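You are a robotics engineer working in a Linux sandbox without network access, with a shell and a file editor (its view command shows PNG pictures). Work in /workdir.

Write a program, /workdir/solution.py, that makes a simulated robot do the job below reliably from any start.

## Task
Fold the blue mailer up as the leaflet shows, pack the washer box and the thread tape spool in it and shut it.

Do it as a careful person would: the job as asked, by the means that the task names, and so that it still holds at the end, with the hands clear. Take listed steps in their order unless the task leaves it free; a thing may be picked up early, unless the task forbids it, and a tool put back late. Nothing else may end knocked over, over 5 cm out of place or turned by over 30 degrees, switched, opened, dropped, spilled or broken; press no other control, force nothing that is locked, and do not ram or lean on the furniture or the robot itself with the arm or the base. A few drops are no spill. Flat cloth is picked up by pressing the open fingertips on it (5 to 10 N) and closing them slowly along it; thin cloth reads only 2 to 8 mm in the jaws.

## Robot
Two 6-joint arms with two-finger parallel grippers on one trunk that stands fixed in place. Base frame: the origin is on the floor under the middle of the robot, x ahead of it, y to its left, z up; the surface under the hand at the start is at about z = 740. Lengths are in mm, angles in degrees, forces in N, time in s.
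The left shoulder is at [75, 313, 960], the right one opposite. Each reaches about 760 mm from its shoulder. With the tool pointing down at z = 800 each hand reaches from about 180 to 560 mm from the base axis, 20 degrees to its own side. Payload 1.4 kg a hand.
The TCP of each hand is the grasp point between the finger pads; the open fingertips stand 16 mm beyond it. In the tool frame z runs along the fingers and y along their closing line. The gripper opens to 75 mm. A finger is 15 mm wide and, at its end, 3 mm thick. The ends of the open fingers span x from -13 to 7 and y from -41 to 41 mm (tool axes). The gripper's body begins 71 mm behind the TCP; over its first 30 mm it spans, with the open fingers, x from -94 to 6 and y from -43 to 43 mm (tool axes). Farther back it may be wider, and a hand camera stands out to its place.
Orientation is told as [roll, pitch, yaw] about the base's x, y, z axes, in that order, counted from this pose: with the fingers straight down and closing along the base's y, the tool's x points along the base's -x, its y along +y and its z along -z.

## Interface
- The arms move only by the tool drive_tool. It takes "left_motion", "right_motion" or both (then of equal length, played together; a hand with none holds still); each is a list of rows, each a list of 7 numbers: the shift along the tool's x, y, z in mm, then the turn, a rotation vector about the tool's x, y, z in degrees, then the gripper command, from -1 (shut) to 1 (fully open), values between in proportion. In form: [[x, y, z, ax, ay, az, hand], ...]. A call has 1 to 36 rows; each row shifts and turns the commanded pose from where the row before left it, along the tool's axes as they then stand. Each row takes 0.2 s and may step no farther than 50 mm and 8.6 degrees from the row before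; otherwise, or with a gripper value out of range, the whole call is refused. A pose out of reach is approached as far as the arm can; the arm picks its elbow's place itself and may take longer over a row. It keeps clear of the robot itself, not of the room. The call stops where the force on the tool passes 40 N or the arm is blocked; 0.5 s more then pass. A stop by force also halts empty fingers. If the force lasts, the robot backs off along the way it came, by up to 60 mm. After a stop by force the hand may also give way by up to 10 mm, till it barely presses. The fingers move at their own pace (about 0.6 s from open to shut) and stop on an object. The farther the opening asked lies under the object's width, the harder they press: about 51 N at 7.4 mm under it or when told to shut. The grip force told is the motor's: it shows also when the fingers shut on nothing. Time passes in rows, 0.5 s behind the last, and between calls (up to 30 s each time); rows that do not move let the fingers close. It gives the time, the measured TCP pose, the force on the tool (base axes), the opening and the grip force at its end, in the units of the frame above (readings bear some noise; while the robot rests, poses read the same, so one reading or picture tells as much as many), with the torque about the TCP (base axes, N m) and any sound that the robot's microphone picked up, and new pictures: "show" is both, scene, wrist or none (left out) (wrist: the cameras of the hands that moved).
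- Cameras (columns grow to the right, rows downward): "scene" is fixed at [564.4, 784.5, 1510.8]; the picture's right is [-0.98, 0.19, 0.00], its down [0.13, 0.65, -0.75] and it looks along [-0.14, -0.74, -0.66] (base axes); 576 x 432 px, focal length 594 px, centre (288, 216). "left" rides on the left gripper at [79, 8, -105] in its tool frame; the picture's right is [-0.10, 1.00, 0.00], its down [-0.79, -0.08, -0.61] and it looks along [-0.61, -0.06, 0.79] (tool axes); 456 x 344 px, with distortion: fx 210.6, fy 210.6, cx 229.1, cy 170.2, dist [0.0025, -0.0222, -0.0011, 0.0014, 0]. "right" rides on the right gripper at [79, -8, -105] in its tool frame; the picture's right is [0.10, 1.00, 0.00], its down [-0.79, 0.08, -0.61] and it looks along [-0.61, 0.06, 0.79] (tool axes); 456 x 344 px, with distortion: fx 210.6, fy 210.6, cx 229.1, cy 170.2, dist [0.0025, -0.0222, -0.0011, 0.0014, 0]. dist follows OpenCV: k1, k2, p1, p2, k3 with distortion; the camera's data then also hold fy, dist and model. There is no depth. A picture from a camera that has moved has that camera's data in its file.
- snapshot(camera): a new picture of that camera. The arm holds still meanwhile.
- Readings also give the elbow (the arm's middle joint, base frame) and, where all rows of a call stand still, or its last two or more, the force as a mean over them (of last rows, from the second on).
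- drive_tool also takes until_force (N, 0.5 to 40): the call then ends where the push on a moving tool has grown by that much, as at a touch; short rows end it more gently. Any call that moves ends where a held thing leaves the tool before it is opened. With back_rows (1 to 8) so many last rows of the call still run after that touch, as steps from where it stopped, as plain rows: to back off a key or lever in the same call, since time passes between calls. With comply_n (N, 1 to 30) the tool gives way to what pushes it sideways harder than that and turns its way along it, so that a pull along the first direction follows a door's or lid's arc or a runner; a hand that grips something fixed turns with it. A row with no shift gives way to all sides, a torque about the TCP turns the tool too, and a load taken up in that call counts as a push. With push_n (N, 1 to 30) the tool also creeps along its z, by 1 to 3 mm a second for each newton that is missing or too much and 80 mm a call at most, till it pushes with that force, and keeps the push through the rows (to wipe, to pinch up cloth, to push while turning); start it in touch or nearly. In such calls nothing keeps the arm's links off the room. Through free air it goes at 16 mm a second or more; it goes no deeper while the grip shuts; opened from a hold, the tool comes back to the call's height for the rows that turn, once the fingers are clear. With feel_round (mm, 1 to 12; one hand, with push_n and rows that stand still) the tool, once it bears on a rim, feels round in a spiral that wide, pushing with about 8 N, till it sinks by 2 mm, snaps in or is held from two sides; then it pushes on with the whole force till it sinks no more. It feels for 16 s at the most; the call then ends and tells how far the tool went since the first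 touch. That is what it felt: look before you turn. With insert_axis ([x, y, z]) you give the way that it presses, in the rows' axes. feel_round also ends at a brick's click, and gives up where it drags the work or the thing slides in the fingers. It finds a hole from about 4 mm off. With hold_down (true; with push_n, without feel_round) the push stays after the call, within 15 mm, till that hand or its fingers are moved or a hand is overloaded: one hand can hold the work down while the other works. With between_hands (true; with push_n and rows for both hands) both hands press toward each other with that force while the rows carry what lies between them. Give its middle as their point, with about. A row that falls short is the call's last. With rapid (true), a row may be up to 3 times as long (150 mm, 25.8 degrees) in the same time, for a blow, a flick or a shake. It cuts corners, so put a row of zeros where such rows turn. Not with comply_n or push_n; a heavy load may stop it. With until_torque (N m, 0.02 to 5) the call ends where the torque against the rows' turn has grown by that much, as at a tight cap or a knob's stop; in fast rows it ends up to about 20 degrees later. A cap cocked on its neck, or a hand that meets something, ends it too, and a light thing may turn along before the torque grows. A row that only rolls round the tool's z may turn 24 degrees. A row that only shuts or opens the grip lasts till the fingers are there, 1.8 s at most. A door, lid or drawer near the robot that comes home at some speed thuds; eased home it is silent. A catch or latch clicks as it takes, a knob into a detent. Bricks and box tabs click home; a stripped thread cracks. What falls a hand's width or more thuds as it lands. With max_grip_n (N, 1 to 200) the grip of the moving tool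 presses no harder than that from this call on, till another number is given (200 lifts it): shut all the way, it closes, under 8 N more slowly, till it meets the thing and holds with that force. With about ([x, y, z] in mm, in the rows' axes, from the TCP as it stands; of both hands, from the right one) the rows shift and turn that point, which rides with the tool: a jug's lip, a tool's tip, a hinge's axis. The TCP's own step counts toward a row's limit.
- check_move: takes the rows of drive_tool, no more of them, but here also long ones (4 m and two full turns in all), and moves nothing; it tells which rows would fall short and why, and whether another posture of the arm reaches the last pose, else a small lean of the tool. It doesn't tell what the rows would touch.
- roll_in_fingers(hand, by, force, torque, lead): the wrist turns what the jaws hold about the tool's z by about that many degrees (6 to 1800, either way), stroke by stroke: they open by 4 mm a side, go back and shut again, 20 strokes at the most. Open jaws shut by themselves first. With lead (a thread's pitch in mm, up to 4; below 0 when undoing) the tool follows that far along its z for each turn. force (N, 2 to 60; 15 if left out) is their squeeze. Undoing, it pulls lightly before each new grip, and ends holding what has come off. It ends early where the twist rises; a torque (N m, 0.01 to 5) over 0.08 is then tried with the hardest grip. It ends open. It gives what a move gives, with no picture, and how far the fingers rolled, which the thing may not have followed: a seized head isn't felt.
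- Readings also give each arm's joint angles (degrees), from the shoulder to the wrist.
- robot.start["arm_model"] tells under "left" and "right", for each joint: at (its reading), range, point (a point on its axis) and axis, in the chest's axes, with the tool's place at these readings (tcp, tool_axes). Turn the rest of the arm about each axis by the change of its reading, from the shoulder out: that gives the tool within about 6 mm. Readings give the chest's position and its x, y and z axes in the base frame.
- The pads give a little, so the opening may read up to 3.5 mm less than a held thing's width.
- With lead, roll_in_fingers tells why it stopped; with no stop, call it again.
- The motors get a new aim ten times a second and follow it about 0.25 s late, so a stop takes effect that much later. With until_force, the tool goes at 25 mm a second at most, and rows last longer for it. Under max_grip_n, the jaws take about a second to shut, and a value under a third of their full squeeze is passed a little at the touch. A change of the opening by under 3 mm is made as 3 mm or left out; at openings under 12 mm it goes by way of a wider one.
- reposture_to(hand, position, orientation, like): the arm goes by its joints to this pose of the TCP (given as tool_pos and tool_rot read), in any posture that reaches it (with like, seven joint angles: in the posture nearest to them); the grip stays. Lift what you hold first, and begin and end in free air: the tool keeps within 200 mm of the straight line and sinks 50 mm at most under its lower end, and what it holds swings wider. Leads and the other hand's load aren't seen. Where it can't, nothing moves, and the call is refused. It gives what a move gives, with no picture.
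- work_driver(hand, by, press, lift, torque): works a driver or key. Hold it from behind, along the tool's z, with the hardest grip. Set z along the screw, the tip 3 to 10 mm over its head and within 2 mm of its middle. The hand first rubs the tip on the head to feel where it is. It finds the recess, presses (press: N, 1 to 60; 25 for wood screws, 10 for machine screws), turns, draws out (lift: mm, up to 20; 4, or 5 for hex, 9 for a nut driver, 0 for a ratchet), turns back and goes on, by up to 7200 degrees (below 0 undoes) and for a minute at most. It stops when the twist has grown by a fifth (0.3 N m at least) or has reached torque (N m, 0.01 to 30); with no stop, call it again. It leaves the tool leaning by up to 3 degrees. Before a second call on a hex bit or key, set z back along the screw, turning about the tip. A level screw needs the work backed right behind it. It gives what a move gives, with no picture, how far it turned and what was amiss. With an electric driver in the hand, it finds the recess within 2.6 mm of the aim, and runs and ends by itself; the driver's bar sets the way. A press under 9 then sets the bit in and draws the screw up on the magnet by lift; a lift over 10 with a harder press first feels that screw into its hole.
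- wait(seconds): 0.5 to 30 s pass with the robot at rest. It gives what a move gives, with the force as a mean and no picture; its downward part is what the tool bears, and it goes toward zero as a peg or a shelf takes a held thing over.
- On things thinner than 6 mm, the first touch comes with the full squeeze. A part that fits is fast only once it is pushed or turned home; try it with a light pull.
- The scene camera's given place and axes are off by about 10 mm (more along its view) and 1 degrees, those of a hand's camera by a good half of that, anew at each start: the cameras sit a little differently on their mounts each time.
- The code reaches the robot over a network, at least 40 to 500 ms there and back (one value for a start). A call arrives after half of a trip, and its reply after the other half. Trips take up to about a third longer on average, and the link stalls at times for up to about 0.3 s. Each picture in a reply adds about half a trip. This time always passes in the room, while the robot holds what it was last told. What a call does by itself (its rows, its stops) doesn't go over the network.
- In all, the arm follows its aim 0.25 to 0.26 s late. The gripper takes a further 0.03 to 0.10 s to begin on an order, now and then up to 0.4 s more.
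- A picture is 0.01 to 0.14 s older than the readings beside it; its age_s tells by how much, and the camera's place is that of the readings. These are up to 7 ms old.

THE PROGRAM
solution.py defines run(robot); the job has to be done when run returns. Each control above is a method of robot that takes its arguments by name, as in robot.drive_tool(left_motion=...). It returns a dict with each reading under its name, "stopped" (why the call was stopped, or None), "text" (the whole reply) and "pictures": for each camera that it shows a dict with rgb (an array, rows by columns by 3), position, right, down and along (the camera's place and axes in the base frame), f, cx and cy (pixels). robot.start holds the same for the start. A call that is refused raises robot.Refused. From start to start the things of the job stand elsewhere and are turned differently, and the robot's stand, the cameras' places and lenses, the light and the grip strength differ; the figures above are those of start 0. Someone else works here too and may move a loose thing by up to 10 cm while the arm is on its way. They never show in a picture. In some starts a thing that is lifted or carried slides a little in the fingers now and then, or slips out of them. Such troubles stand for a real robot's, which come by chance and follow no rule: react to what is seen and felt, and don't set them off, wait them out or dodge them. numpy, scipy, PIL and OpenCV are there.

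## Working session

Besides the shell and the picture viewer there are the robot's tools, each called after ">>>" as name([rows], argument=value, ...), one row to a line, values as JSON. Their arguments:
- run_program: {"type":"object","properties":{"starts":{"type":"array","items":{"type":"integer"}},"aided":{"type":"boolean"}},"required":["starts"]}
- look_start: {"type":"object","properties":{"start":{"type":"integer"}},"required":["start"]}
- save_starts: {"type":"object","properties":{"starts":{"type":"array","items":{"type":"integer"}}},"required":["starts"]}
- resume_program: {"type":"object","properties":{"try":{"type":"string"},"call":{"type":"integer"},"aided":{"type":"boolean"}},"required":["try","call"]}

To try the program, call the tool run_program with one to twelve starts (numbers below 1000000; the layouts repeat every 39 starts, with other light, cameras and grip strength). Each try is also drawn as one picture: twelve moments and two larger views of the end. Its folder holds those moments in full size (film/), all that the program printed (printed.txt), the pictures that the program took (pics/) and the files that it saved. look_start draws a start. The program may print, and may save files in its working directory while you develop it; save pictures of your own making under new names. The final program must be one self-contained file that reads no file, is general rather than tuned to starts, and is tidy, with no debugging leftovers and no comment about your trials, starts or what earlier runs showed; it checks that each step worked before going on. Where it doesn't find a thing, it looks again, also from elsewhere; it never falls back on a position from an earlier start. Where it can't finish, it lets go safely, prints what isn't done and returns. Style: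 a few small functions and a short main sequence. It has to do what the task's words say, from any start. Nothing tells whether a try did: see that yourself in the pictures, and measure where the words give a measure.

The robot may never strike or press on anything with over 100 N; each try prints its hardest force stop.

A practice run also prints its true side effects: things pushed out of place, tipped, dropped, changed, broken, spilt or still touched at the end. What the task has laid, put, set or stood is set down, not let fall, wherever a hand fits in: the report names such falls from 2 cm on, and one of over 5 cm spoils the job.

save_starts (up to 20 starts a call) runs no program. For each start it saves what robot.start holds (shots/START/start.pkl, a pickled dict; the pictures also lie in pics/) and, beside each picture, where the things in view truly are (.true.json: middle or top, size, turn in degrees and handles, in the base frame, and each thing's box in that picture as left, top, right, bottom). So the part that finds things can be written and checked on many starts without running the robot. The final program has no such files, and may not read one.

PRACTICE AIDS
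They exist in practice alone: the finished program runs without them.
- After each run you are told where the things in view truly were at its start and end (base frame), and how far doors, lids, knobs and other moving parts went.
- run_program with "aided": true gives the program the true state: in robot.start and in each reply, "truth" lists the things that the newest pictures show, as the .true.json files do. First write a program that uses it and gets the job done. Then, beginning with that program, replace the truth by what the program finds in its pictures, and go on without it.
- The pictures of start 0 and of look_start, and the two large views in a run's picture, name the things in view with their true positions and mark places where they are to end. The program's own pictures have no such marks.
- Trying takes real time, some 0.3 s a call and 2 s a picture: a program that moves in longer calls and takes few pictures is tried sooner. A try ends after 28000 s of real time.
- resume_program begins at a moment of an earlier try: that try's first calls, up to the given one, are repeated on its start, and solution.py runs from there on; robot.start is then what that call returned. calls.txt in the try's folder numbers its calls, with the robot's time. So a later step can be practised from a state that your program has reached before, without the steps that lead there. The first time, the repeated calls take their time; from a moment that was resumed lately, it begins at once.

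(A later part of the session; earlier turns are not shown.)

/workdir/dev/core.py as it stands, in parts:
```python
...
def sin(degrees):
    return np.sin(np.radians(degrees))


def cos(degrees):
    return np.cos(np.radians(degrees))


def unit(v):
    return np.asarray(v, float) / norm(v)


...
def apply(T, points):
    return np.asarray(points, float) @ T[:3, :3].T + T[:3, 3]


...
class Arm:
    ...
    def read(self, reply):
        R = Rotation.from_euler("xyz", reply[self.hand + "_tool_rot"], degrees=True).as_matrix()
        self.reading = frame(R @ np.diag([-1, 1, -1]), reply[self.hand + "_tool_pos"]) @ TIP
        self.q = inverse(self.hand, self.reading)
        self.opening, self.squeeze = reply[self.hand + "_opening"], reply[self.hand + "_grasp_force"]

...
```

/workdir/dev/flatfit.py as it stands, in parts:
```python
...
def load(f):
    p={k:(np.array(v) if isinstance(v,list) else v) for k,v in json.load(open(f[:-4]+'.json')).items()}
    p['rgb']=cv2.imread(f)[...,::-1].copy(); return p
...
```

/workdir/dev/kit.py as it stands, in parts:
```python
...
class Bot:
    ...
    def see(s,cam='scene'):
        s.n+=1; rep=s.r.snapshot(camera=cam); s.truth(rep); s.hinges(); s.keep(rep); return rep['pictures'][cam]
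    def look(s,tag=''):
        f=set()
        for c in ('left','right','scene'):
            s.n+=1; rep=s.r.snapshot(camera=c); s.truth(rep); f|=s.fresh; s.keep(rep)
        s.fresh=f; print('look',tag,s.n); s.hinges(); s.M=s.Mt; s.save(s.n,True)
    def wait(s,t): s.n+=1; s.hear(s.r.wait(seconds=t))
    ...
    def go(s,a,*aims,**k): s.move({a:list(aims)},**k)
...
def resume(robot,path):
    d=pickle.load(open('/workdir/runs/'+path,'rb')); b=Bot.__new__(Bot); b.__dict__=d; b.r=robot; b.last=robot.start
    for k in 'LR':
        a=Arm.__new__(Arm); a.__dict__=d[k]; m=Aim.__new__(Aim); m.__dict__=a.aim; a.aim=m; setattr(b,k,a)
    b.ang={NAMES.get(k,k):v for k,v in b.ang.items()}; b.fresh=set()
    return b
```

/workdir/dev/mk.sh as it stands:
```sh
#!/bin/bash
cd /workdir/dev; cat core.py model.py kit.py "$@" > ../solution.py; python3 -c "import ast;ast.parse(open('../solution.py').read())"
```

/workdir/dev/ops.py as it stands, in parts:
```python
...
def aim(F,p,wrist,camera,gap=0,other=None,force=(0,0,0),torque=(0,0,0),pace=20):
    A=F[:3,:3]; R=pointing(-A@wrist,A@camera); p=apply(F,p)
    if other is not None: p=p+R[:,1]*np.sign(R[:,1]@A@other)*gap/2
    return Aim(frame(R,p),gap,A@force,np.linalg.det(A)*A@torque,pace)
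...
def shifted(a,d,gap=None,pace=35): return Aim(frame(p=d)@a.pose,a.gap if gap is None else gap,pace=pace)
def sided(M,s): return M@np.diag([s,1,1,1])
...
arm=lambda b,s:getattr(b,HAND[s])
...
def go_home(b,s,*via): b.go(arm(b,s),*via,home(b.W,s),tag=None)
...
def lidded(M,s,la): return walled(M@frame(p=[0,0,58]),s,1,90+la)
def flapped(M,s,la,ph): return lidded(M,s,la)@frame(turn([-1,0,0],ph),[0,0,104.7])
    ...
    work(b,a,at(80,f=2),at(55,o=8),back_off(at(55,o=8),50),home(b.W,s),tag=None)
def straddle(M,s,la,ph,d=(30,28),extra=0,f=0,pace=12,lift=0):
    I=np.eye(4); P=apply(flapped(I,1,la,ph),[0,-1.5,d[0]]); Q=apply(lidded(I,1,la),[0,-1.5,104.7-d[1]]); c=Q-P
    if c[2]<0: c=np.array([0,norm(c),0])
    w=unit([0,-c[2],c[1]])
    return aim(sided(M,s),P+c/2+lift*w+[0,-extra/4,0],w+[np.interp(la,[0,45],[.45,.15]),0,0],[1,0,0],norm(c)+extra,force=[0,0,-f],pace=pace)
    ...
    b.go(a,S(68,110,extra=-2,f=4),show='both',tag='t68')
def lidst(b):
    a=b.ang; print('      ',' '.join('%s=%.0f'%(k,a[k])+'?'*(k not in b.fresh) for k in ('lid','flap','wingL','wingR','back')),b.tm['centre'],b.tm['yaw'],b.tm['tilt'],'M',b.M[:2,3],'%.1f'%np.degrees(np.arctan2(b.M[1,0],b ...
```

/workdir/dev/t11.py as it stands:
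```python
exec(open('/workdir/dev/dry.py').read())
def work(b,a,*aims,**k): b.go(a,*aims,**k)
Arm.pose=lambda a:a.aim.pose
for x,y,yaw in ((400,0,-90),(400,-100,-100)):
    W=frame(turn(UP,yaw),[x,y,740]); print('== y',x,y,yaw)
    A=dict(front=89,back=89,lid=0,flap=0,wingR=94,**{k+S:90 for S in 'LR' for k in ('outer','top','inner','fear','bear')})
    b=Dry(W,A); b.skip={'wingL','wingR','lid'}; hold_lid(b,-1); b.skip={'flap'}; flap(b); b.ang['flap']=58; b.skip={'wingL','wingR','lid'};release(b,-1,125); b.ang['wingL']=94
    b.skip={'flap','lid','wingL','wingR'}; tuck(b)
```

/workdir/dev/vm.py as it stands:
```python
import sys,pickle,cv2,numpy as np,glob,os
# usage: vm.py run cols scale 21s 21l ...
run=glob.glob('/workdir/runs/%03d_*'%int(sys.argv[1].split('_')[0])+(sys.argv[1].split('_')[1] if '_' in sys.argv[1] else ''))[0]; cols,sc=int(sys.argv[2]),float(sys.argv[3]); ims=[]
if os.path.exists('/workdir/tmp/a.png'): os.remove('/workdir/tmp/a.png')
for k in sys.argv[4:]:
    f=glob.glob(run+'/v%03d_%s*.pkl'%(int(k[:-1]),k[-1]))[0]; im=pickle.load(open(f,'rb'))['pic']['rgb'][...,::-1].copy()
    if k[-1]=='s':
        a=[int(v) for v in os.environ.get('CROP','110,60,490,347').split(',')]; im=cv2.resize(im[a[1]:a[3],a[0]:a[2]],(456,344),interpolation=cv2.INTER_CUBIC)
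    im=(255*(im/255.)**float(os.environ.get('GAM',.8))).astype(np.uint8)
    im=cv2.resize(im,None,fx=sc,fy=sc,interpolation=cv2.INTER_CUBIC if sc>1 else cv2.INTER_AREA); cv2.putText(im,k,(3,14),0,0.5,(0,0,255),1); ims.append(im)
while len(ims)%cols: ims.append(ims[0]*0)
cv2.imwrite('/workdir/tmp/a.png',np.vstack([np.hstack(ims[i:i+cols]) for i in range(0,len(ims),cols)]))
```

```bash
cd /workdir/dev; head -30 ../runs/043_start0/printed.txt | cut -c1-200; python3 vm.py 43 3 1 180s 181s 182s 181r 182r 184r
```

```text
#155 f10 r p [ 26.  53. 203.] e [ 1.   1.2 -3.5] r [ 0.  0. -0.] F [ 0.5 -1.2 -0.2] o 0.0 g 39.4
       lid=0 flap=5 wingL=1 wingR=94 back=90 [386.0, -3.0, 742.0] -92.0 0 M [391.    1.7] -89.7 366.0
#156 f32 r p [ 28.   43.7 200.5] e [ 3.   7.9 -1.9] r [ 2. -0. -0.] F [ 0.1 -3.  -0.6] o 0.0 g 39.0
       lid=1 flap=14 wingL=1 wingR=94 back=90 [385.0, -3.0, 741.0] -92.0 0 M [389.8   2.7] -90.2 367.1
   reached 22 r 38 extra 0.6
#157 f44 r p [ 29.4  36.2 197.8] e [4.4 8.8 0.2] r [ 2. -0. -0.] F [-0.6 -3.4 -2.4] o 0.0 g 39.2
       lid=1 flap=21 wingL=1 wingR=94 back=90 [385.0, -3.0, 742.0] -92.0 0 M [390.4   4. ] -90.1 368.0
   reached 34 r 38 extra 1.3
#158 f55 r p [ 29.9  34.6 193.7] e [ 4.9 13.5  2. ] r [ 3. -0. -1.] F [-0.6 -4.4 -3.9] o 0.0 g 39.4
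       lid=1 flap=22 wingL=1 wingR=94 back=90 [385.0, -3.0, 741.0] -92.0 0 M [390.7   4.6] -90.0 368.9
   reached 38 r 35 extra 2.5
#159 f60 r p [ 30.2  33.  192. ] e [ 5.2 13.9  2.8] r [ 3. -1. -1.] F [-0.9 -4.7 -5.1] o 0.0 g 39.1
       lid=1 flap=25 wingL=1 wingR=94 back=90 [385.0, -3.0, 741.0] -92.0 0 M [390.4   4.6] -90.0 369.7
   reached 42 r 34 extra 3.7
#160 f64 r p [ 29.7  27.4 185.9] e [ 4.7 10.2 -0.9] r [ 2. -1. -1.] F [-0.5 -5.  -5.4] o 0.0 g 39.3
       lid=1 flap=40 wingL=2 wingR=94 back=90 [385.0, -3.0, 741.0] -92.0 0 M [390.4   4.8] -90.0 370.5
   reached 56 r 33 extra 4.0
#161 f77 r p [ 29.6  18.7 170.7] e [ 4.6  5.8 -6.9] r [ 1. -1. -0.] F [ 0.3 -3.7 -5.1] o 0.0 g 39.5
       lid=0 flap=79 wingL=2 wingR=94 back=90 [385.0, -3.0, 741.0] -92.0 0 M [390.2   4.8] -89.8 371.4
   reached 85 r 34 extra 3.5
#162 f102 r p [ 28.   23.5 155. ] e [ 3.  12.5 -5.1] r [ 2. -1. -0.] F [ 0.4 -0.8 -5.5] o 0.0 g 39.5
       lid=-0 flap=116 wingL=2 wingR=94 back=90 [384.0, -3.0, 741.0] -92.0 0 M [388.9   3.6] -90.0 372.4
   reached 116 r 28 extra 2.6
       lid=-1 flap=122 wingL=2 wingR=94 back=90 [383.0, -4.0, 741.0] -91.0 0 M [385.2   1.6] -90.6 372.4
look flap 169
       lid=-1 flap=69 wingL=2 wingR=94 back=90 [384.0, -4.0, 741.0] -91.0 0 M [385.1   2.2] -90.2 387.6
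== saved flap call 169
#170 flapgrip r p [ 45.7  34.  169.3] e [ 1.7 -0.8 -3.1] r [-0. -0. -0.] F [-0.7  0.8 -5.4] o 2.0 g 50.3
#171 w40 l p [-109.9   43.7  109.6] e [-2.9  7.9  1.9] r [2. 0. 1.] F [ 1.4 -2.8 -0.6] o 0.0 g 39.5
       lid=-2 flap=70 wingL=34 wingR=94 back=90 [383.0, -3.0, 741.0] -91.0 0 M [382.2  -6.2] -91.2 399.2
```

View /workdir/tmp/a.png

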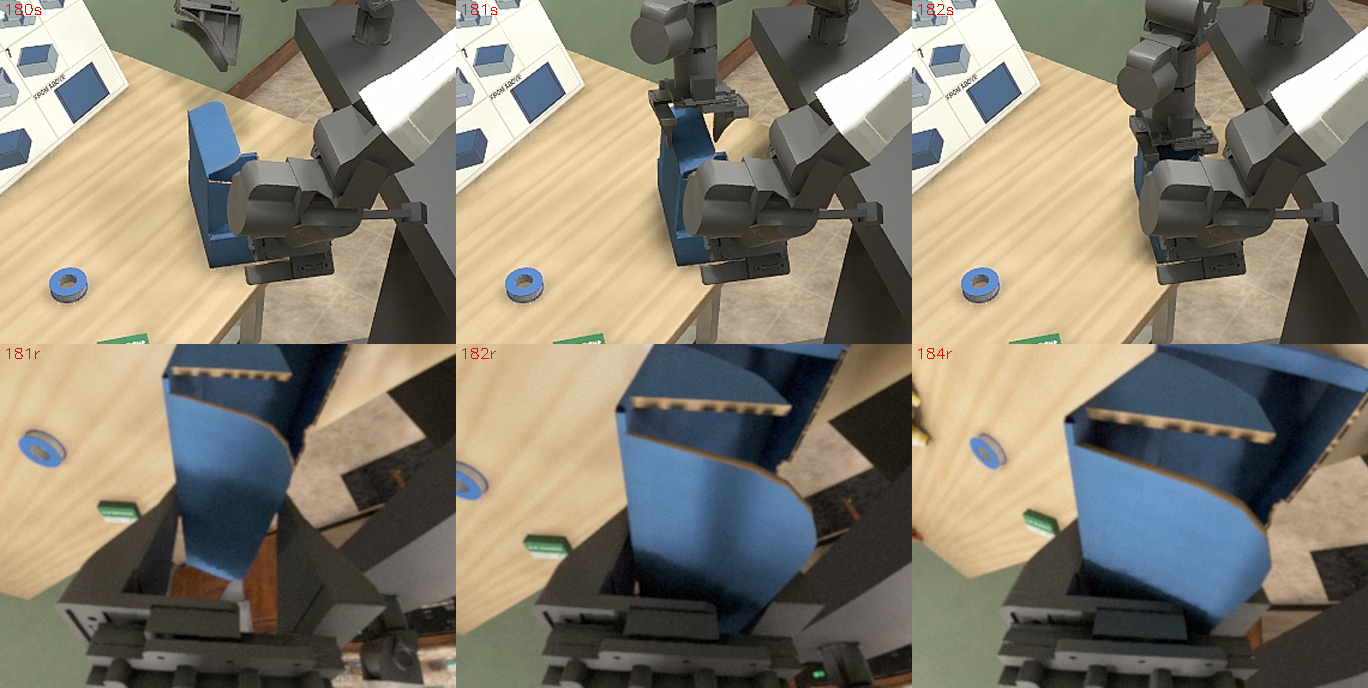

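```bash
cd /workdir/dev
python3 - <<'E'
s=open('ops.py').read()
a=s.index('def straddle('); b=s.index('def lidst')
s=s[:a]+'''def straddle(M,s,la,ph,gap=None,d=(28,28),f=0,pace=12,lift=0):
    I=np.eye(4); P=apply(flapped(I,1,la,ph),[0,-1.5,d[0]]); Q=apply(lidded(I,1,la),[0,-1.5,104.7-d[1]]); c=Q-P
    w=unit([0,-max(c[2],0),c[1]])
    return aim(sided(M,s),P+lift*w,w+[np.interp(la,[0,45],[.45,.15]),0,0],[1,0,0],gap or norm(c),[0,1,0],force=[0,0,-f],pace=pace)
def tuck(b,s=1):
    a=arm(b,s); S=lambda *v,**k:straddle(b.M,s,*v,**k); ph=b.ang['flap']
    b.go(a,shifted(S(0,ph,50,lift=25),b.M[:3,:3]@[s*60,-30,10],pace=40),S(0,ph,50,lift=18,pace=25),S(0,ph,50,f=.5),S(8,ph+12,50,f=2),S(18,ph+16,50,f=2.5),show='both',tag='t18')
    b.go(a,S(30,ph+15,52,f=2.6),S(42,ph+13,52,f=2.5),show='both',tag='t42')
    b.go(a,S(49,85,f=3),S(50,98,f=3.5),show='both',tag='t50')
    b.go(a,S(52,114,f=3.5),show='both',tag='t52')
    b.go(a,S(60,115,f=3.5),show='both',tag='t60')
    b.go(a,S(68,110,f=3.5),show='both',tag='t68')
'''+s[b:]
open('ops.py','w').write(s)
E
python3 t11.py | grep ^t; cat > e27.py <<'E'
def run(robot):
    b=resume(robot,'043_start0/st_wings.pkl'); b.hinges=lambda:lidst(b)
    tuck(b); b.see()
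E
./mk.sh ops.py e27.py
```

```text
t18     r 
t42     r 
t50     r palm:flap=3@1.5
t52     r 
t60     r 
t68     r 
t18     r 
t42     r 
t50     r palm:flap=3@1.5
t52     r 
t60     r 
t68     r 
```

>>> resume_program(try="043_start0", call=180, aided=true)

```text
start 0: the program ran to its end; ended at 434 s after 8 calls; force stops 0; side effects: returns lid is still touched; returns flap is still touched; picture: runs/044_start0/film.png
truly, at the start (base frame, mm): blue mailer middle [364.0, 16.0, 741.0], turned -137.0 degrees; washer box middle [567.0, 229.0, 749.0], turned -178.0 degrees; blue mailer inside top [366.0, 13.0, 743.0], turned -137.0 degrees; thread tape spool middle [633.0, 96.0, 748.0], turned 35.0 degrees; blue mailer right outer wall middle [278.0, -65.0, 741.0], turned to -0.0 degrees (shut 90.0, open 0.0); blue mailer right wall top middle [254.0, -87.0, 741.0], turned to 0.0 degrees (shut 90.0, open 0.0); blue mailer right front ear middle [229.0, 1.0, 741.0], turned to -0.0 degrees (shut 90.0, open 0.0); blue mailer right inner wall middle [231.0, -109.0, 741.0], turned to 0.0 degrees (shut 90.0, open 0.0); blue mailer right back ear middle [340.0, -118.0, 741.0], turned to 0.0 degrees (shut 90.0, open 0.0); blue mailer front wall middle [307.0, 76.0, 741.0], turned to -0.0 degrees (shut 90.0, open 0.0); blue mailer back wall middle [421.0, -45.0, 741.0], turned to -0.0 degrees (shut 90.0, open 0.0); blue mailer right lid wing middle [405.0, -172.0, 741.0], turned to 0.0 degrees (shut 90.0, open 0.0); blue mailer lid middle [476.0, -104.0, 741.0], turned to -0.0 degrees (shut 90.0, open 0.0); blue mailer left front ear middle [387.0, 149.0, 741.0], turned to -0.0 degrees (shut 90.0, open 0.0); blue mailer left outer wall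 middle [449.0, 96.0, 741.0], turned to -0.0 degrees (shut 90.0, open 0.0); blue mailer left back ear middle [499.0, 30.0, 741.0], turned to 0.0 degrees (shut 90.0, open 0.0)
truly, at the end (base frame, mm): blue mailer middle [377.0, 6.0, 741.0], turned -90.0 degrees; washer box middle [567.0, 229.0, 749.0], turned -178.0 degrees; thread tape spool middle [633.0, 96.0, 748.0], turned 35.0 degrees; blue mailer tuck flap middle [327.0, 6.0, 801.0], turned to 101.9 degrees (shut 90.0, open 0.0); blue mailer lid middle [379.0, 6.0, 813.0], turned to 73.6 degrees (shut 90.0, open 0.0); blue mailer front wall middle [323.0, 6.0, 770.0], turned to 89.6 degrees (shut 90.0, open 0.0); blue mailer right lid wing middle [372.0, -69.0, 793.0], turned to 94.4 degrees (shut 90.0, open 0.0); blue mailer right wall top middle [377.0, -79.0, 800.0], turned to 89.0 degrees (shut 90.0, open 0.0); blue mailer left lid wing middle [373.0, 81.0, 793.0], turned to 95.1 degrees (shut 90.0, open 0.0); blue mailer right front ear middle [346.0, -79.0, 769.0], turned to 89.5 degrees (shut 90.0, open 0.0); blue mailer right inner wall middle [377.0, -75.0, 771.0], turned to 90.3 degrees (shut 90.0, open 0.0); blue mailer left wall top middle [377.0, 91.0, 800.0], turned to 88.6 degrees (shut 90.0, open 0.0); blue mailer right outer wall middle [377.0, -82.0, 771.0], turned to 89.5 degrees (shut 90.0, open 0.0); blue mailer back wall middle [430.0, 6.0, 771.0], turned to 91.3 degrees (shut 90.0, open 0.0); blue mailer left outer wall middle [377.0, 95.0, 771.0], turned to 89.5 degrees (shut 90.0, open 0.0)
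truly, parts that move: blue mailer right outer wall turns from 90 (shut) to 0 (open) degrees: -0 at the start, -0 to 89.5 on the way, 89.5 at the end; blue mailer right wall top turns from 90 (shut) to 0 (open) degrees: 0 at the start, 0 to 89 on the way, 89 at the end; blue mailer right front ear turns from 90 (shut) to 0 (open) degrees: -0 at the start, -0 to 89.5 on the way, 89.5 at the end; blue mailer right inner wall turns from 90 (shut) to 0 (open) degrees: 0 at the start, 0 to 90.3 on the way, 90.3 at the end; blue mailer right back ear turns from 90 (shut) to 0 (open) degrees: 0 at the start, 0 to 0 on the way, 0 at the end; blue mailer front wall turns from 90 (shut) to 0 (open) degrees: -0 at the start, -0 to 89.6 on the way, 89.6 at the end; blue mailer back wall turns from 90 (shut) to 0 (open) degrees: -0 at the start, -0 to 91.3 on the way, 91.3 at the end; blue mailer right lid wing turns from 90 (shut) to 0 (open) degrees: 0 at the start, 0 to 94.5 on the way, 94.4 at the end
#181 t18 r p [  2.1  18.1 149.5] e [ 2.1 -0.8 -4.7] r [-0. -0.  0.] F [ 0.5 -0.4 -0.8] o 49.0 g 0.1
       lid=12 flap=100 wingL=95 wingR=94 back=91 [378.0, 7.0, 741.0] -90.0 0 M [378.   6.] -90.0 425.8
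#182 t42 r p [  1.1  -6.8 128.8] e [1.1 7.4 5.9] r [ 2.  0. -0.] F [-0.2 -1.1 -3.7] o 52.2 g 1.3
       lid=24 flap=101 wingL=95 wingR=94 back=91 [377.0, 7.0, 741.0] -90.0 0 M [378.   6.] -90.0 427.3
#183 t50 r p [  1.4 -27.1 103.9] e [ 1.4 -4.  -3. ] r [-1. -0. -0.] F [ 0.1  0.2 -3.4] o 39.0 g 2.2
       lid=50 flap=104 wingL=95 wingR=94 back=91 [373.0, 7.0, 741.0] -90.0 0 M [378.   6.] -90.0 428.7
  TEXT 184 stopped in row 2 (right hand): the held thing left the tool; the commanded pose is now the measured one ['stopped', 'text', 'time_s', "right joints allow a turn about the tool's z of", 'stopped in row 2 (right hand)', 'truth', 'pictures']
  !! stopped in row 2 (right hand): the held thing left the tool; the commanded pose is now the measured one []
#185 t52 l p [-183.4  -28.6  150.1] e [ 0.6 -0.6  0.1] r [-0. -0. -0.] F [-0.3  0.   0.2] o 73.0 g 0.1
       lid=58 flap=114 wingL=95 wingR=94 back=91 [373.0, 7.0, 741.0] -90.0 0 M [378.   6.] -90.0 431.3
#186 t60 r p [  2.  -33.8  83.9] e [ 2.  -7.6 -7.7] r [-2. -0.  0.] F [ 0.4  0.5 -2.1] o 32.5 g 3.6
       lid=66 flap=112 wingL=95 wingR=94 back=91 [375.0, 7.0, 741.0] -90.0 0 M [378.   6.] -90.0 432.5
#187 t68 r p [  2.6 -37.6  73.8] e [ 2.6 -6.4 -6.4] r [-2. -1.  0.] F [ 0.1  0.5 -1.9] o 33.8 g 2.7
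       lid=74 flap=102 wingL=95 wingR=94 back=91 [377.0, 6.0, 741.0] -90.0 0 M [378.   6.] -90.0 434.0
       lid=74 flap=102 wingL=95 wingR=94 back=91 [377.0, 6.0, 741.0] -90.0 0 M [378.   6.] -90.0 434.0
```

```bash
cd /workdir/dev
cat >> ops.py <<'E'
def shut(b,s=1):
    a=arm(b,s)
    at=lambda la,gap,f,lean=28,lift=0:aim(sided(b.M,s),apply(lidded(np.eye(4),1,la),[0,-1.5-lift,80]),[.15,-sin(lean),cos(lean)],[1,0,0],gap,[0,-1,0],force=[0,0,-f],pace=12)
    b.go(a,at(74,48,1.5),at(82,52,2.5),show='both',tag='s82')
    b.go(a,at(90,52,4),at(91,52,7),show='both',tag='s90'); b.wait(9); b.see('right')
    go_home(b,s,at(90,52,2),at(90,52,0,lift=10),at(90,52,0,lift=60))
E
cat > e28.py <<'E'
def run(robot):
    b=resume(robot,'044_start0/st_187.pkl'); b.hinges=lambda:lidst(b)
    shut(b); b.look('shut'); b.wait(20); b.look('later')
E
./mk.sh ops.py e28.py; tail -4 ../runs/044_start0/calls.txt
```

```text
185 431.3 s drive_tool
186 432.5 s drive_tool
187 434.0 s drive_tool
188 434.2 s snapshot
```

>>> resume_program(try="044_start0", call=187, aided=true)

```text
start 0: the program ran to its end; ended at 473 s after 12 calls; force stops 0; side effects: none; picture: runs/045_start0/film.png
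truly, at the start (base frame, mm): blue mailer middle [364.0, 16.0, 741.0], turned -137.0 degrees; washer box middle [567.0, 229.0, 749.0], turned -178.0 degrees; blue mailer inside top [366.0, 13.0, 743.0], turned -137.0 degrees; thread tape spool middle [633.0, 96.0, 748.0], turned 35.0 degrees; blue mailer right outer wall middle [278.0, -65.0, 741.0], turned to -0.0 degrees (shut 90.0, open 0.0); blue mailer right wall top middle [254.0, -87.0, 741.0], turned to 0.0 degrees (shut 90.0, open 0.0); blue mailer right front ear middle [229.0, 1.0, 741.0], turned to -0.0 degrees (shut 90.0, open 0.0); blue mailer right inner wall middle [231.0, -109.0, 741.0], turned to 0.0 degrees (shut 90.0, open 0.0); blue mailer right back ear middle [340.0, -118.0, 741.0], turned to 0.0 degrees (shut 90.0, open 0.0); blue mailer front wall middle [307.0, 76.0, 741.0], turned to -0.0 degrees (shut 90.0, open 0.0); blue mailer back wall middle [421.0, -45.0, 741.0], turned to -0.0 degrees (shut 90.0, open 0.0); blue mailer right lid wing middle [405.0, -172.0, 741.0], turned to 0.0 degrees (shut 90.0, open 0.0); blue mailer lid middle [476.0, -104.0, 741.0], turned to -0.0 degrees (shut 90.0, open 0.0); blue mailer left front ear middle [387.0, 149.0, 741.0], turned to -0.0 degrees (shut 90.0, open 0.0); blue mailer left outer wall middle [449.0, 96.0, 741.0], turned to -0.0 degrees (shut 90.0, open 0.0); blue mailer left back ear middle [499.0, 30.0, 741.0], turned to 0.0 degrees (shut 90.0, open 0.0)
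truly, at the end (base frame, mm): washer box middle [567.0, 229.0, 749.0], turned -178.0 degrees; thread tape spool middle [633.0, 96.0, 748.0], turned 35.0 degrees; blue mailer left wall top middle [375.0, 90.0, 800.0], turned to 88.6 degrees (shut 90.0, open 0.0); blue mailer right wall top middle [374.0, -80.0, 800.0], turned to 89.0 degrees (shut 90.0, open 0.0); blue mailer left outer wall middle [375.0, 93.0, 771.0], turned to 89.5 degrees (shut 90.0, open 0.0); blue mailer left inner wall middle [375.0, 86.0, 771.0], turned to 90.7 degrees (shut 90.0, open 0.0); blue mailer left lid wing middle [376.0, 80.0, 776.0], turned to 95.0 degrees (shut 90.0, open 0.0); blue mailer right outer wall middle [374.0, -84.0, 771.0], turned to 89.5 degrees (shut 90.0, open 0.0); blue mailer right inner wall middle [374.0, -76.0, 771.0], turned to 90.3 degrees (shut 90.0, open 0.0); blue mailer right lid wing middle [375.0, -70.0, 776.0], turned to 94.3 degrees (shut 90.0, open 0.0); blue mailer lid middle [375.0, 5.0, 797.0], turned to 91.3 degrees (shut 90.0, open 0.0); blue mailer front wall middle [320.0, 5.0, 770.0], turned to 89.2 degrees (shut 90.0, open 0.0); blue mailer back wall middle [428.0, 5.0, 771.0], turned to 91.2 degrees (shut 90.0, open 0.0); leaflet middle [708.0, -299.0, 873.0], turned -130.0 degrees
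truly, parts that move: blue mailer right outer wall turns from 90 (shut) to 0 (open) degrees: -0 at the start, -0 to 89.5 on the way, 89.5 at the end; blue mailer right wall top turns from 90 (shut) to 0 (open) degrees: 0 at the start, 0 to 89 on the way, 89 at the end; blue mailer right front ear turns from 90 (shut) to 0 (open) degrees: -0 at the start, -0 to 89.5 on the way, 89.5 at the end; blue mailer right inner wall turns from 90 (shut) to 0 (open) degrees: 0 at the start, 0 to 90.3 on the way, 90.3 at the end; blue mailer right back ear turns from 90 (shut) to 0 (open) degrees: 0 at the start, 0 to 0 on the way, 0 at the end; blue mailer front wall turns from 90 (shut) to 0 (open) degrees: -0 at the start, -0 to 89.6 on the way, 89.2 at the end; blue mailer back wall turns from 90 (shut) to 0 (open) degrees: -0 at the start, -0 to 91.3 on the way, 91.2 at the end; blue mailer right lid wing turns from 90 (shut) to 0 (open) degrees: 0 at the start, 0 to 94.4 on the way, 94.3 at the end
#188 s82 r p [  1.1 -46.3  60.4] e [1.1 1.8 0.5] r [ 0.  0. -0.] F [ 0.2 -0.9 -2. ] o 52.0 g 0.6
       lid=80 flap=98 wingL=95 wingR=94 back=91 [376.0, 6.0, 741.0] -90.0 0 M [378.   6.] -90.0 435.5
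#189 s90 r p [  2.1 -49.6  45.4] e [ 2.1 -0.5 -2. ] r [-0. -0. -0.] F [ 0.1 -0.4 -6.7] o 52.2 g 2.3
       lid=91 flap=88 wingL=95 wingR=94 back=91 [375.0, 5.0, 741.0] -90.0 0 M [378.   6.] -90.0 436.7
       lid=91 flap=88 wingL=95 wingR=94 back=91 [375.0, 5.0, 741.0] -90.0 0 M [378.   6.] -90.0 436.7
look shut 195
       lid=91 flap=88 wingL=95 wingR=94 back=91 [375.0, 5.0, 741.0] -90.0 0 M [378.   6.] -90.0 451.8
look later 199
       lid=91 flap=88? wingL=95 wingR=94 back=91 [375.0, 5.0, 741.0] -90.0 0 M [375.   5.] -90.0 451.8
```

View /workdir/runs/045_start0/film.png

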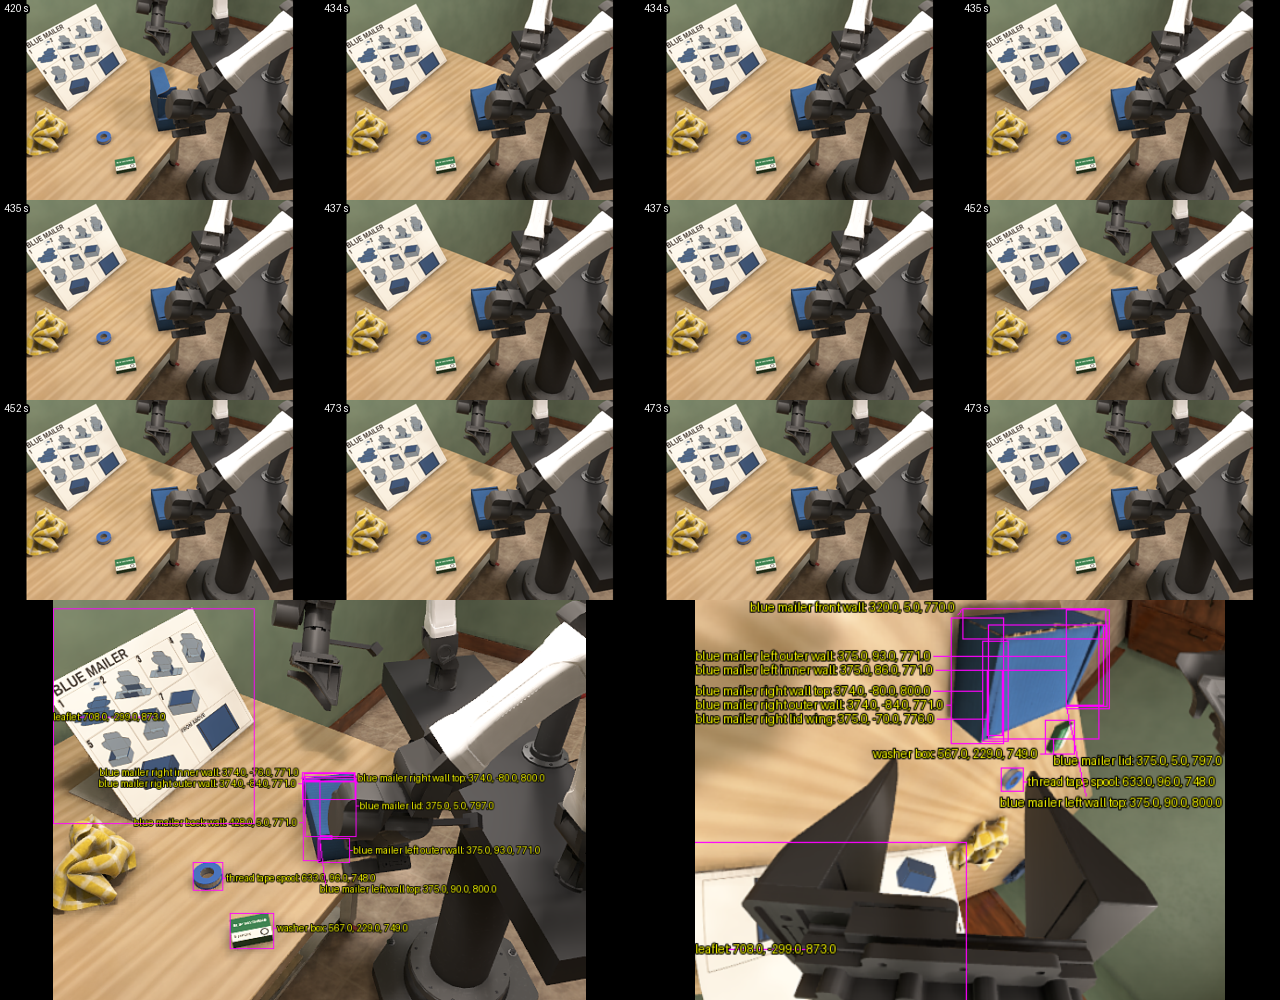

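```bash
cd /workdir
cat dev/e23.py dev/e22.py dev/e21.py dev/e20.py dev/e19.py dev/e18.py dev/e17.py dev/e16.py dev/e15.py dev/e14.py dev/e13.py dev/e12.py| cut -c1-250; cat runs/045_start0/calls.txt | awk '{printf "%s:%s ",$1,$2}' | fold -w 200
```

```text
def tab(b):
    a=b.ang; al,be,ga=a['outerL'],a['topL'],a['innerL']; p=np.array([88.2,0,1.5])+58*u2(al)+7*u2(al+be)+58.9*u2(al+be+ga); print('       tab %.1f %.1f %.1f  x %.2f z %.2f'%(al,be,ga,p[0],p[2]),'back',a['back'],'front',a['front'],b.last['time_s'])
def run(robot):
    b=resume(robot,'037_start0/st_87.pkl'); L=b.L; F=sided(b.M,-1); b.hinges=lambda:tab(b); b.n=93
    at=lambda g,z=22,f=0:hem_aim(F,[89.7-g-3,0,z] if g>10 else [84.7-3,0,z],0,g,[0,0,-f])
    b.go(L,at(0,10,2),show='wrist',tag='f2')
    o=lambda z:hem_aim(F,[65,0,z],0,36,pace=25)
    b.go(L,at(18,12,1),o(15),o(85),show='both',tag='open'); b.M=b.Mt; F=sided(b.M,-1)
    top=lambda z,f=0,pace=20:aim(F,[80,0,z],[0,0,1],[1,0,0],40,force=[0,0,-f],pace=pace)
    b.go(L,top(85),top(63,2,10),show='both',tag='touch')
    for f in (12,20,26,32):
        b.go(L,top(61,f),show='wrist',tag='f%d'%f); print(b.last['left_contact_force']); b.wait(1); b.see('left')
    b.go(L,top(62,2),top(80),show='both',tag='up')
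def tab(b):
    a=b.ang; al,be,ga=a['outerL'],a['topL'],a['innerL']; p=np.array([88.2,0,1.5])+58*u2(al)+7*u2(al+be)+58.9*u2(al+be+ga); print('       tab %.1f %.1f %.1f  x %.2f z %.2f'%(al,be,ga,p[0],p[2]),'back',a['back'],'front',a['front'],b.last['time_s'])
def run(robot):
    b=resume(robot,'031_start0/st_p.pkl'); L=b.L; F=sided(b.M,-1); b.hinges=lambda:tab(b)
    at=lambda g,z=22,f=0:hem_aim(F,[89.7-g-3,0,z] if g>10 else [84.7-3,0,z],0,g,[0,0,-f])
    b.go(L,at(27,24,1),at(30,20,1),at(31,18,1),tag=None,max_grip_n=10)
    b.go(L,at(20,18,1),at(0,18,1),at(0,18,1),at(0,18,1),show='wrist',tag='light')
    b.go(L,at(0,18,24),show='wrist',tag='f24')
    for i in range(3):
        b.wait(2); b.see('left')
    b.go(L,at(0,18,31),show='wrist',tag='f31')
    for i in range(2):
        b.wait(2); b.see('left')
    b.go(L,at(0,15,3),show='wrist',tag='f3')
    b.go(L,at(14,13,3),at(18,13,2),show='wrist',tag='18')
def tab(b):
    a=b.ang; al,be,ga=a['outerL'],a['topL'],a['innerL']; p=np.array([88.2,0,1.5])+58*u2(al)+7*u2(al+be)+58.9*u2(al+be+ga); print('       tab %.1f %.1f %.1f'%(al,be,ga),p[[0,2]],'back',a['back'],'front',a['front'])
def run(robot):
    b=resume(robot,'031_start0/st_p.pkl'); L=b.L; F=sided(b.M,-1); b.hinges=lambda:tab(b)
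    at=lambda g,z=22,f=0:hem_aim(F,[89.7-g-3,0,z] if g>10 else [84.7-3,0,z],0,g,[0,0,-f])
    b.go(L,at(27,24,1),at(30,16,2),at(31,10,2),show='wrist',tag='low',max_grip_n=10)
    b.go(L,at(20,10,2),show='wrist',tag='20')
    b.go(L,at(0,10,2),at(0,10,2),at(0,10,2),show='wrist',tag='light')
    for z,f in ((10,10),(9,16),(8,20)):
        b.go(L,at(0,z,f),show='wrist',tag='f%d'%f)
    b.go(L,at(0,10,2),at(18,10,2),show='wrist',tag='18',max_grip_n=18)
    b.go(L,at(0,10,2),at(0,10,2),at(0,10,2),show='wrist',tag='mid')
    b.go(L,at(0,9,22),show='wrist',tag='f22')
    b.go(L,at(0,10,2),at(14,10),at(18,10),at(24,10),at(32,10),show='wrist',tag='open')
def run(robot):
    b=resume(robot,'031_start0/st_p.pkl'); L=b.L; F=sided(b.M,-1)
    at=lambda g,z=22,f=0:hem_aim(F,[89.7-g-3,0,z] if g>10 else [84.7-3,0,z],0,g,[0,0,-f])
    b.go(L,at(16,28,1),at(0,28,1),at(0,28,1),show='wrist',tag='hard',max_grip_n=40)
    b.go(L,at(0,28,2),at(0,28,2),at(0,28,2),show='wrist',tag='light',max_grip_n=8)
    for z,f in ((26,10),(22,14),(18,16),(14,16)):
        b.go(L,at(0,z,f),show='wrist',tag='f%d'%f)
    b.go(L,at(0,14,0),show='wrist',tag='ease',max_grip_n=3)
    b.go(L,at(14,14),at(18,14),at(24,14),at(32,14),show='both',tag='open')
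def run(robot):
    b=resume(robot,'031_start0/st_p.pkl'); L=b.L; F=sided(b.M,-1)
    at=lambda g,z=22,f=0:hem_aim(F,[89.7-g,0,z] if g>10 else [84.7,0,z],0,g,[0,0,-f])
    b.go(L,at(20,20,1),at(18,12,1),show='wrist',tag='p18')
    for g in (14,11,0):
        b.go(L,at(g,12,3),at(g,12,3),show='wrist',tag='p%d'%g,max_grip_n=20)
    b.go(L,at(16,12),at(22,12),show='wrist',tag='open')
    b.go(L,hem_aim(F,[74,0,12],0,22),hem_aim(F,[74,0,80],0,22),show='both',tag='up'); b.save('up')
    top=lambda z,f=0:aim(F,[84.7,0,z],[0,-.2,1],[1,-1,0],0,force=[0,0,-f])
    b.go(L,top(80),top(66),top(62,5),show='both',tag='f5')
    for f in (12,20,28): b.go(L,top(61,f),show='wrist',tag='f%d'%f)
    b.go(L,top(62),top(90),show='both',tag='off')
def run(robot):
    b=resume(robot,'030_start0/st_half.pkl'); L=b.L; F=sided(b.M,-1)
    leave(b,1); steady_lid(b,1)
    roll(b,-1,((115,42,38),(130,38,37),(145,33,36),(160,30,32))); b.save('p')
    at=lambda g,z=22,f=0:hem_aim(F,[89.7-g,0,z] if g>10 else [84.7,0,z],0,g,[0,0,-f])
    b.go(L,at(14,28,4),show='wrist',tag='p14')
    b.go(L,at(0,28,6),at(0,28,6),show='wrist',tag='light',max_grip_n=10)
    for f in (12,18,24,30):
        b.go(L,at(0,26,f),show='wrist',tag='f%d'%f)
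        if L.pose()[2,3]<752: break
    print(b.last['text'][:200])
    b.go(L,at(0,18,0),at(30,18),show='both',tag='open')
def run(robot):
    b=resume(robot,'028_start0/st_ears.pkl'); seq(b)
def seq(b):
    raise_side(b,-1); roll(b,-1,((45,50,40),(70,48,40),(100,45,39))); b.ang.update(outerL=90,topL=65,innerL=35); b.save('half')
    leave(b,1); steady_lid(b,1); b.ang['back']=92
    roll(b,-1,((115,42,38),(130,38,37),(145,33,36),(160,28,34)),show='both'); hem_pinch(b,-1)
    go_home(b,1,lid_aim(b.M,1,84,50),lid_aim(b.M,1,84,50,out=80),lid_aim(b.M,1,88,50,out=95)); b.look('hemL'); b.save('hemL')
def run(robot):
    b=resume(robot,'028_start0/st_ears.pkl'); L,R=b.L,b.R
    hem(b,-1); print(b.last['text']); leave(b,1); b.look('hemL'); b.save('hemL')
def run(robot):
    b=resume(robot,'027_start0/st_walls.pkl'); L,R=b.L,b.R; b.ang['back']=77
    take(b,-1); ear(b,1,-1); b.ang['back']=77; ear(b,1,1); go_home(b,1); leave(b,-1); b.look('earsR'); b.ang.update(back=77,front=81)
    take(b,1); ear(b,-1,-1); b.ang['back']=77; ear(b,-1,1); go_home(b,-1); b.look('ears'); b.M=b.W; b.save('ears')
    hem(b,-1); leave(b,1); b.look('hemL'); b.save('hemL')
def run(robot):
    b=resume(robot,'026_start0/st_front.pkl'); L,R=b.L,b.R
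    W=b.W; b.W=W@frame(turn(UP,-10)); take(b,-1); leave(b,-1); b.W=W; b.look()
    overfold_back(b); b.look('back'); b.save('walls')
    take(b,-1); ear(b,1,-1); ear(b,1,1); go_home(b,1); leave(b,-1); b.look('earsR'); b.save('earsR')
def run(robot):
    b=resume(robot,'013_start0/st_cal.pkl'); L,R=b.L,b.R; b.W=frame(turn(UP,-90),[400,0,740])
    swing(b); lower(b); b.look('front'); b.save('front')
    overfold_back(b); b.look('back'); b.save('walls')
    take(b,-1); ear(b,1,-1); ear(b,1,1); go_home(b,1); leave(b,-1); b.look('earsR'); b.save('earsR')
def run(robot):
    b=resume(robot,'013_start0/st_cal.pkl'); L,R=b.L,b.R
    swing(b); lower(b,frame(turn(UP,-90),[400,0,740])); look(b); b.save('low')
    overfold(b,-1); look(b); overfold(b,1); b.park(R); look(b); b.save('walls')
    hold(b,L,sided(b.M,-1),[40,0],[.7,-.1,.7],[0,-1,0]); ear(b,1,-1); ear(b,1,1); b.park(R); unhold(b,L); look(b); b.save('ears1')
1:2.8 2:5.1 3:5.2 4:8.3 5:8.4 6:13.7 7:13.8 8:16.9 9:16.9 10:20.0 11:22.2 12:22.2 13:25.4 14:25.6 15:30.9 16:30.9 17:34.0 18:34.1 19:37.2 20:37.5 21:42.1 22:50.0 23:55.6 24:59.1 25:61.6 26:64.5 27:67.
1 28:70.7 29:74.5 30:77.1 31:84.7 32:88.5 33:93.4 34:93.5 35:93.6 36:93.7 37:99.9 38:104.9 39:105.0 40:105.1 41:105.2 42:110.9 43:114.5 44:122.1 45:128.7 46:128.7 47:128.8 48:128.9 49:135.1 50:140.9 5
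1:147.6 52:149.7 53:153.5 54:160.2 55:162.3 56:165.7 57:170.7 58:170.7 59:170.8 60:170.9 61:176.7 62:182.5 63:189.1 64:191.3 65:195.1 66:201.7 67:203.9 68:207.2 69:207.3 70:207.4 71:207.5 72:208.9 73:
211.2 74:212.6 75:215.2 76:216.3 77:217.7 78:219.1 79:224.3 80:229.8 81:230.9 82:232.2 83:233.6 84:234.5 85:235.7 86:237.1 87:239.3 88:241.9 89:241.9 90:244.5 91:244.6 92:247.2 93:247.2 94:249.4 95:25
1.0 96:255.1 97:256.5 98:258.1 99:258.2 100:259.4 101:260.9 102:261.0 103:262.2 104:263.8 105:263.8 106:265.0 107:266.6 108:266.7 109:269.7 110:273.5 111:278.5 112:278.5 113:278.6 114:278.7 115:286.8 
116:288.2 117:290.6 118:291.9 119:294.5 120:294.6 121:295.8 122:297.1 123:298.5 124:299.6 125:300.9 126:301.7 127:303.0 128:303.0 129:308.5 130:309.6 131:310.7 132:312.4 133:313.5 134:315.5 135:318.1 
136:318.1 137:320.6 138:322.2 139:322.3 140:322.4 141:322.5 142:328.1 143:330.1 144:335.7 145:335.8 146:335.9 147:335.9 148:342.4 149:346.7 150:348.0 151:349.6 152:350.6 153:357.2 154:361.6 155:366.0 
156:367.1 157:368.0 158:368.9 159:369.7 160:370.5 161:371.4 162:372.4 163:377.0 164:377.1 165:381.9 166:387.6 167:387.6 168:387.7 169:387.8 170:394.8 171:399.2 172:400.5 173:402.1 174:403.2 175:409.8 
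176:414.2 177:420.2 178:420.3 179:420.5 180:420.6 181:425.8 182:427.3 183:428.7 184:430.3 185:431.3 186:432.5 187:434.0 188:435.5 189:436.7 190:446.3 191:446.4 192:451.8 193:451.9 194:451.9 195:452.0 
196:472.7 197:472.8 198:472.9 199:472.9 
```

```bash
cd /workdir; cat > dev/lay.py <<'E'
import json,glob,pickle,cv2,numpy as np
ims=[]
for k in range(39):
    T={}
    for f in glob.glob('/workdir/shots/%d/**/*.true.json'%k,recursive=True):
        d=json.load(open(f)); d=d if isinstance(d,list) else d.get('things',d)
        for t in d: T[t['name']]=t
    g=lambda n:(np.round(T[n]['centre'][:2]).astype(int).tolist(),int(T[n].get('yaw',0))) if n in T else None
    s=pickle.load(open('/workdir/shots/%d/start.pkl'%k,'rb'))
    print(k,g('blue mailer'),'W',g('washer box'),'S',g('thread tape spool'),'Lf',g('leaflet'),[n for n in T if not n.startswith(('blue m','washer box','thread tape','leaflet'))],np.round(s['pictures']['scene']['position']).astype(int).tolist())
    im=s['pictures']['scene']['rgb'][...,::-1].copy(); im=cv2.resize(im,None,fx=.5,fy=.5,interpolation=cv2.INTER_AREA); cv2.putText(im,str(k),(3,16),0,.6,(0,0,255),2); ims.append(im)
ims.append(ims[0]*0)
for j in range(2): cv2.imwrite('/workdir/tmp/lay%d.png'%j,np.vstack([np.hstack(ims[j*20+i:j*20+i+5]) for i in range(0,20,5)]))
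E
python3 dev/lay.py
```

```text
0 ([364, 16], -137) W ([567, 229], -178) S ([633, 96], 35) Lf None [] [564, 784, 1511]
1 ([354, -14], -127) W ([596, 192], 37) S ([620, 75], 23) Lf None [] [555, 759, 1514]
2 ([339, -33], -106) W ([510, 216], -42) S ([591, 116], 61) Lf None [] [767, 620, 1453]
3 ([441, -101], -108) W ([575, 253], -99) S ([660, 172], 64) Lf None [] [727, 653, 1562]
4 ([519, -269], 121) W ([595, 117], 22) S ([679, -20], 55) Lf None [] [874, 576, 1394]
5 ([301, -83], -118) W ([473, 161], -131) S ([521, 74], 30) Lf None [] [739, 678, 1354]
6 ([299, -219], -46) W ([492, 168], 30) S ([506, 47], 63) Lf None [] [405, 607, 1535]
7 ([354, -116], -115) W ([561, 156], 29) S ([671, 116], 45) Lf None [] [661, 791, 1882]
8 ([454, -163], 119) W ([559, 99], -47) S ([618, -4], 59) Lf None [] [564, 600, 1560]
9 ([386, 10], -135) W ([566, 293], -117) S ([629, 184], 45) Lf None [] [608, 898, 1422]
10 ([355, -5], -106) W ([520, 244], 136) S ([595, 122], 8) Lf None [] [593, 844, 1372]
11 ([315, -202], -135) W ([522, 64], 63) S ([559, -28], 45) Lf None [] [418, 566, 1632]
12 ([251, -128], -139) W ([430, 102], -136) S ([528, 100], 54) Lf None [] [468, 552, 1668]
13 ([313, -136], -72) W ([462, 164], -13) S ([561, 83], 40) Lf None [] [703, 480, 1586]
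14 ([286, -195], -156) W ([489, 172], 140) S ([529, 52], 54) Lf None [] [664, 575, 1580]
15 ([342, -252], -101) W ([477, 71], 105) S ([543, 7], 38) Lf None [] [836, 408, 1538]
16 ([313, -158], -143) W ([473, 117], -73) S ([598, 27], 34) Lf None [] [610, 807, 1811]
17 ([330, -77], -124) W ([499, 156], -113) S ([537, 76], 18) Lf None [] [821, 829, 1801]
18 ([421, -96], -135) W ([581, 189], 152) S ([665, 78], 45) Lf None [] [754, 785, 1384]
19 ([378, -156], -104) W ([542, 63], 133) S ([667, 50], 38) Lf None [] [851, 869, 1738]
20 ([359, -55], -130) W ([575, 137], -140) S ([627, 17], 41) Lf None [] [566, 606, 1352]
21 ([360, -64], -157) W ([484, 232], 34) S ([549, 150], 56) Lf None [] [400, 835, 1375]
22 ([244, -131], -135) W ([404, 137], 151) S ([488, 42], 45) Lf ([554, -441], -135) [] [587, 504, 1507]
23 ([378, 15], -136) W ([581, 196], -99) S ([658, 96], 23) Lf None [] [235, 1028, 2141]
24 ([295, -96], -130) W ([470, 124], 88) S ([530, -3], 36) Lf None [] [982, 773, 1698]
25 ([386, -27], -100) W ([524, 259], 74) S ([589, 122], 12) Lf None [] [-1203, -736, 2115]
26 ([530, 16], 140) W ([545, 233], 72) S ([647, 142], 33) Lf None [] [541, 712, 1558]
27 ([294, -46], -122) W ([424, 176], 146) S ([514, 58], 58) Lf None [] [-263, -298, 1564]
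28 ([277, -183], -124) W ([420, 78], 25) S ([492, 35], 24) Lf None [] [717, 677, 1402]
29 ([482, -197], -167) W ([586, 65], 23) S ([645, -26], 52) Lf None [] [551, 820, 1879]
30 ([416, -2], -166) W ([624, 252], -45) S ([690, 181], 46) Lf None [] [700, 706, 1352]
31 ([354, -127], -173) W ([492, 89], 22) S ([602, -34], 54) Lf None [] [910, 813, 1766]
32 ([312, -102], -172) W ([504, 159], -178) S ([612, 76], 40) Lf None [] [201, 618, 1635]
33 ([437, 83], -90) W ([489, 586], 142) S ([429, 409], 73) Lf None [] [255, 854, 1503]
34 ([306, -292], -122) W ([435, 47], 131) S ([553, 10], 69) Lf None [] [514, 455, 1645]
35 ([297, -203], -148) W ([425, 130], 151) S ([554, 86], 65) Lf None [] [617, 688, 1401]
36 ([421, -81], -70) W ([493, 200], 89) S ([637, 143], 47) Lf None [] [-548, -285, 2165]
37 ([244, -131], -135) W ([383, 83], 145) S ([488, 42], 45) Lf None [] [661, 599, 1495]
38 ([322, -199], -130) W ([488, 138], 106) S ([595, 34], 11) Lf None [] [1064, 387, 1382]
```

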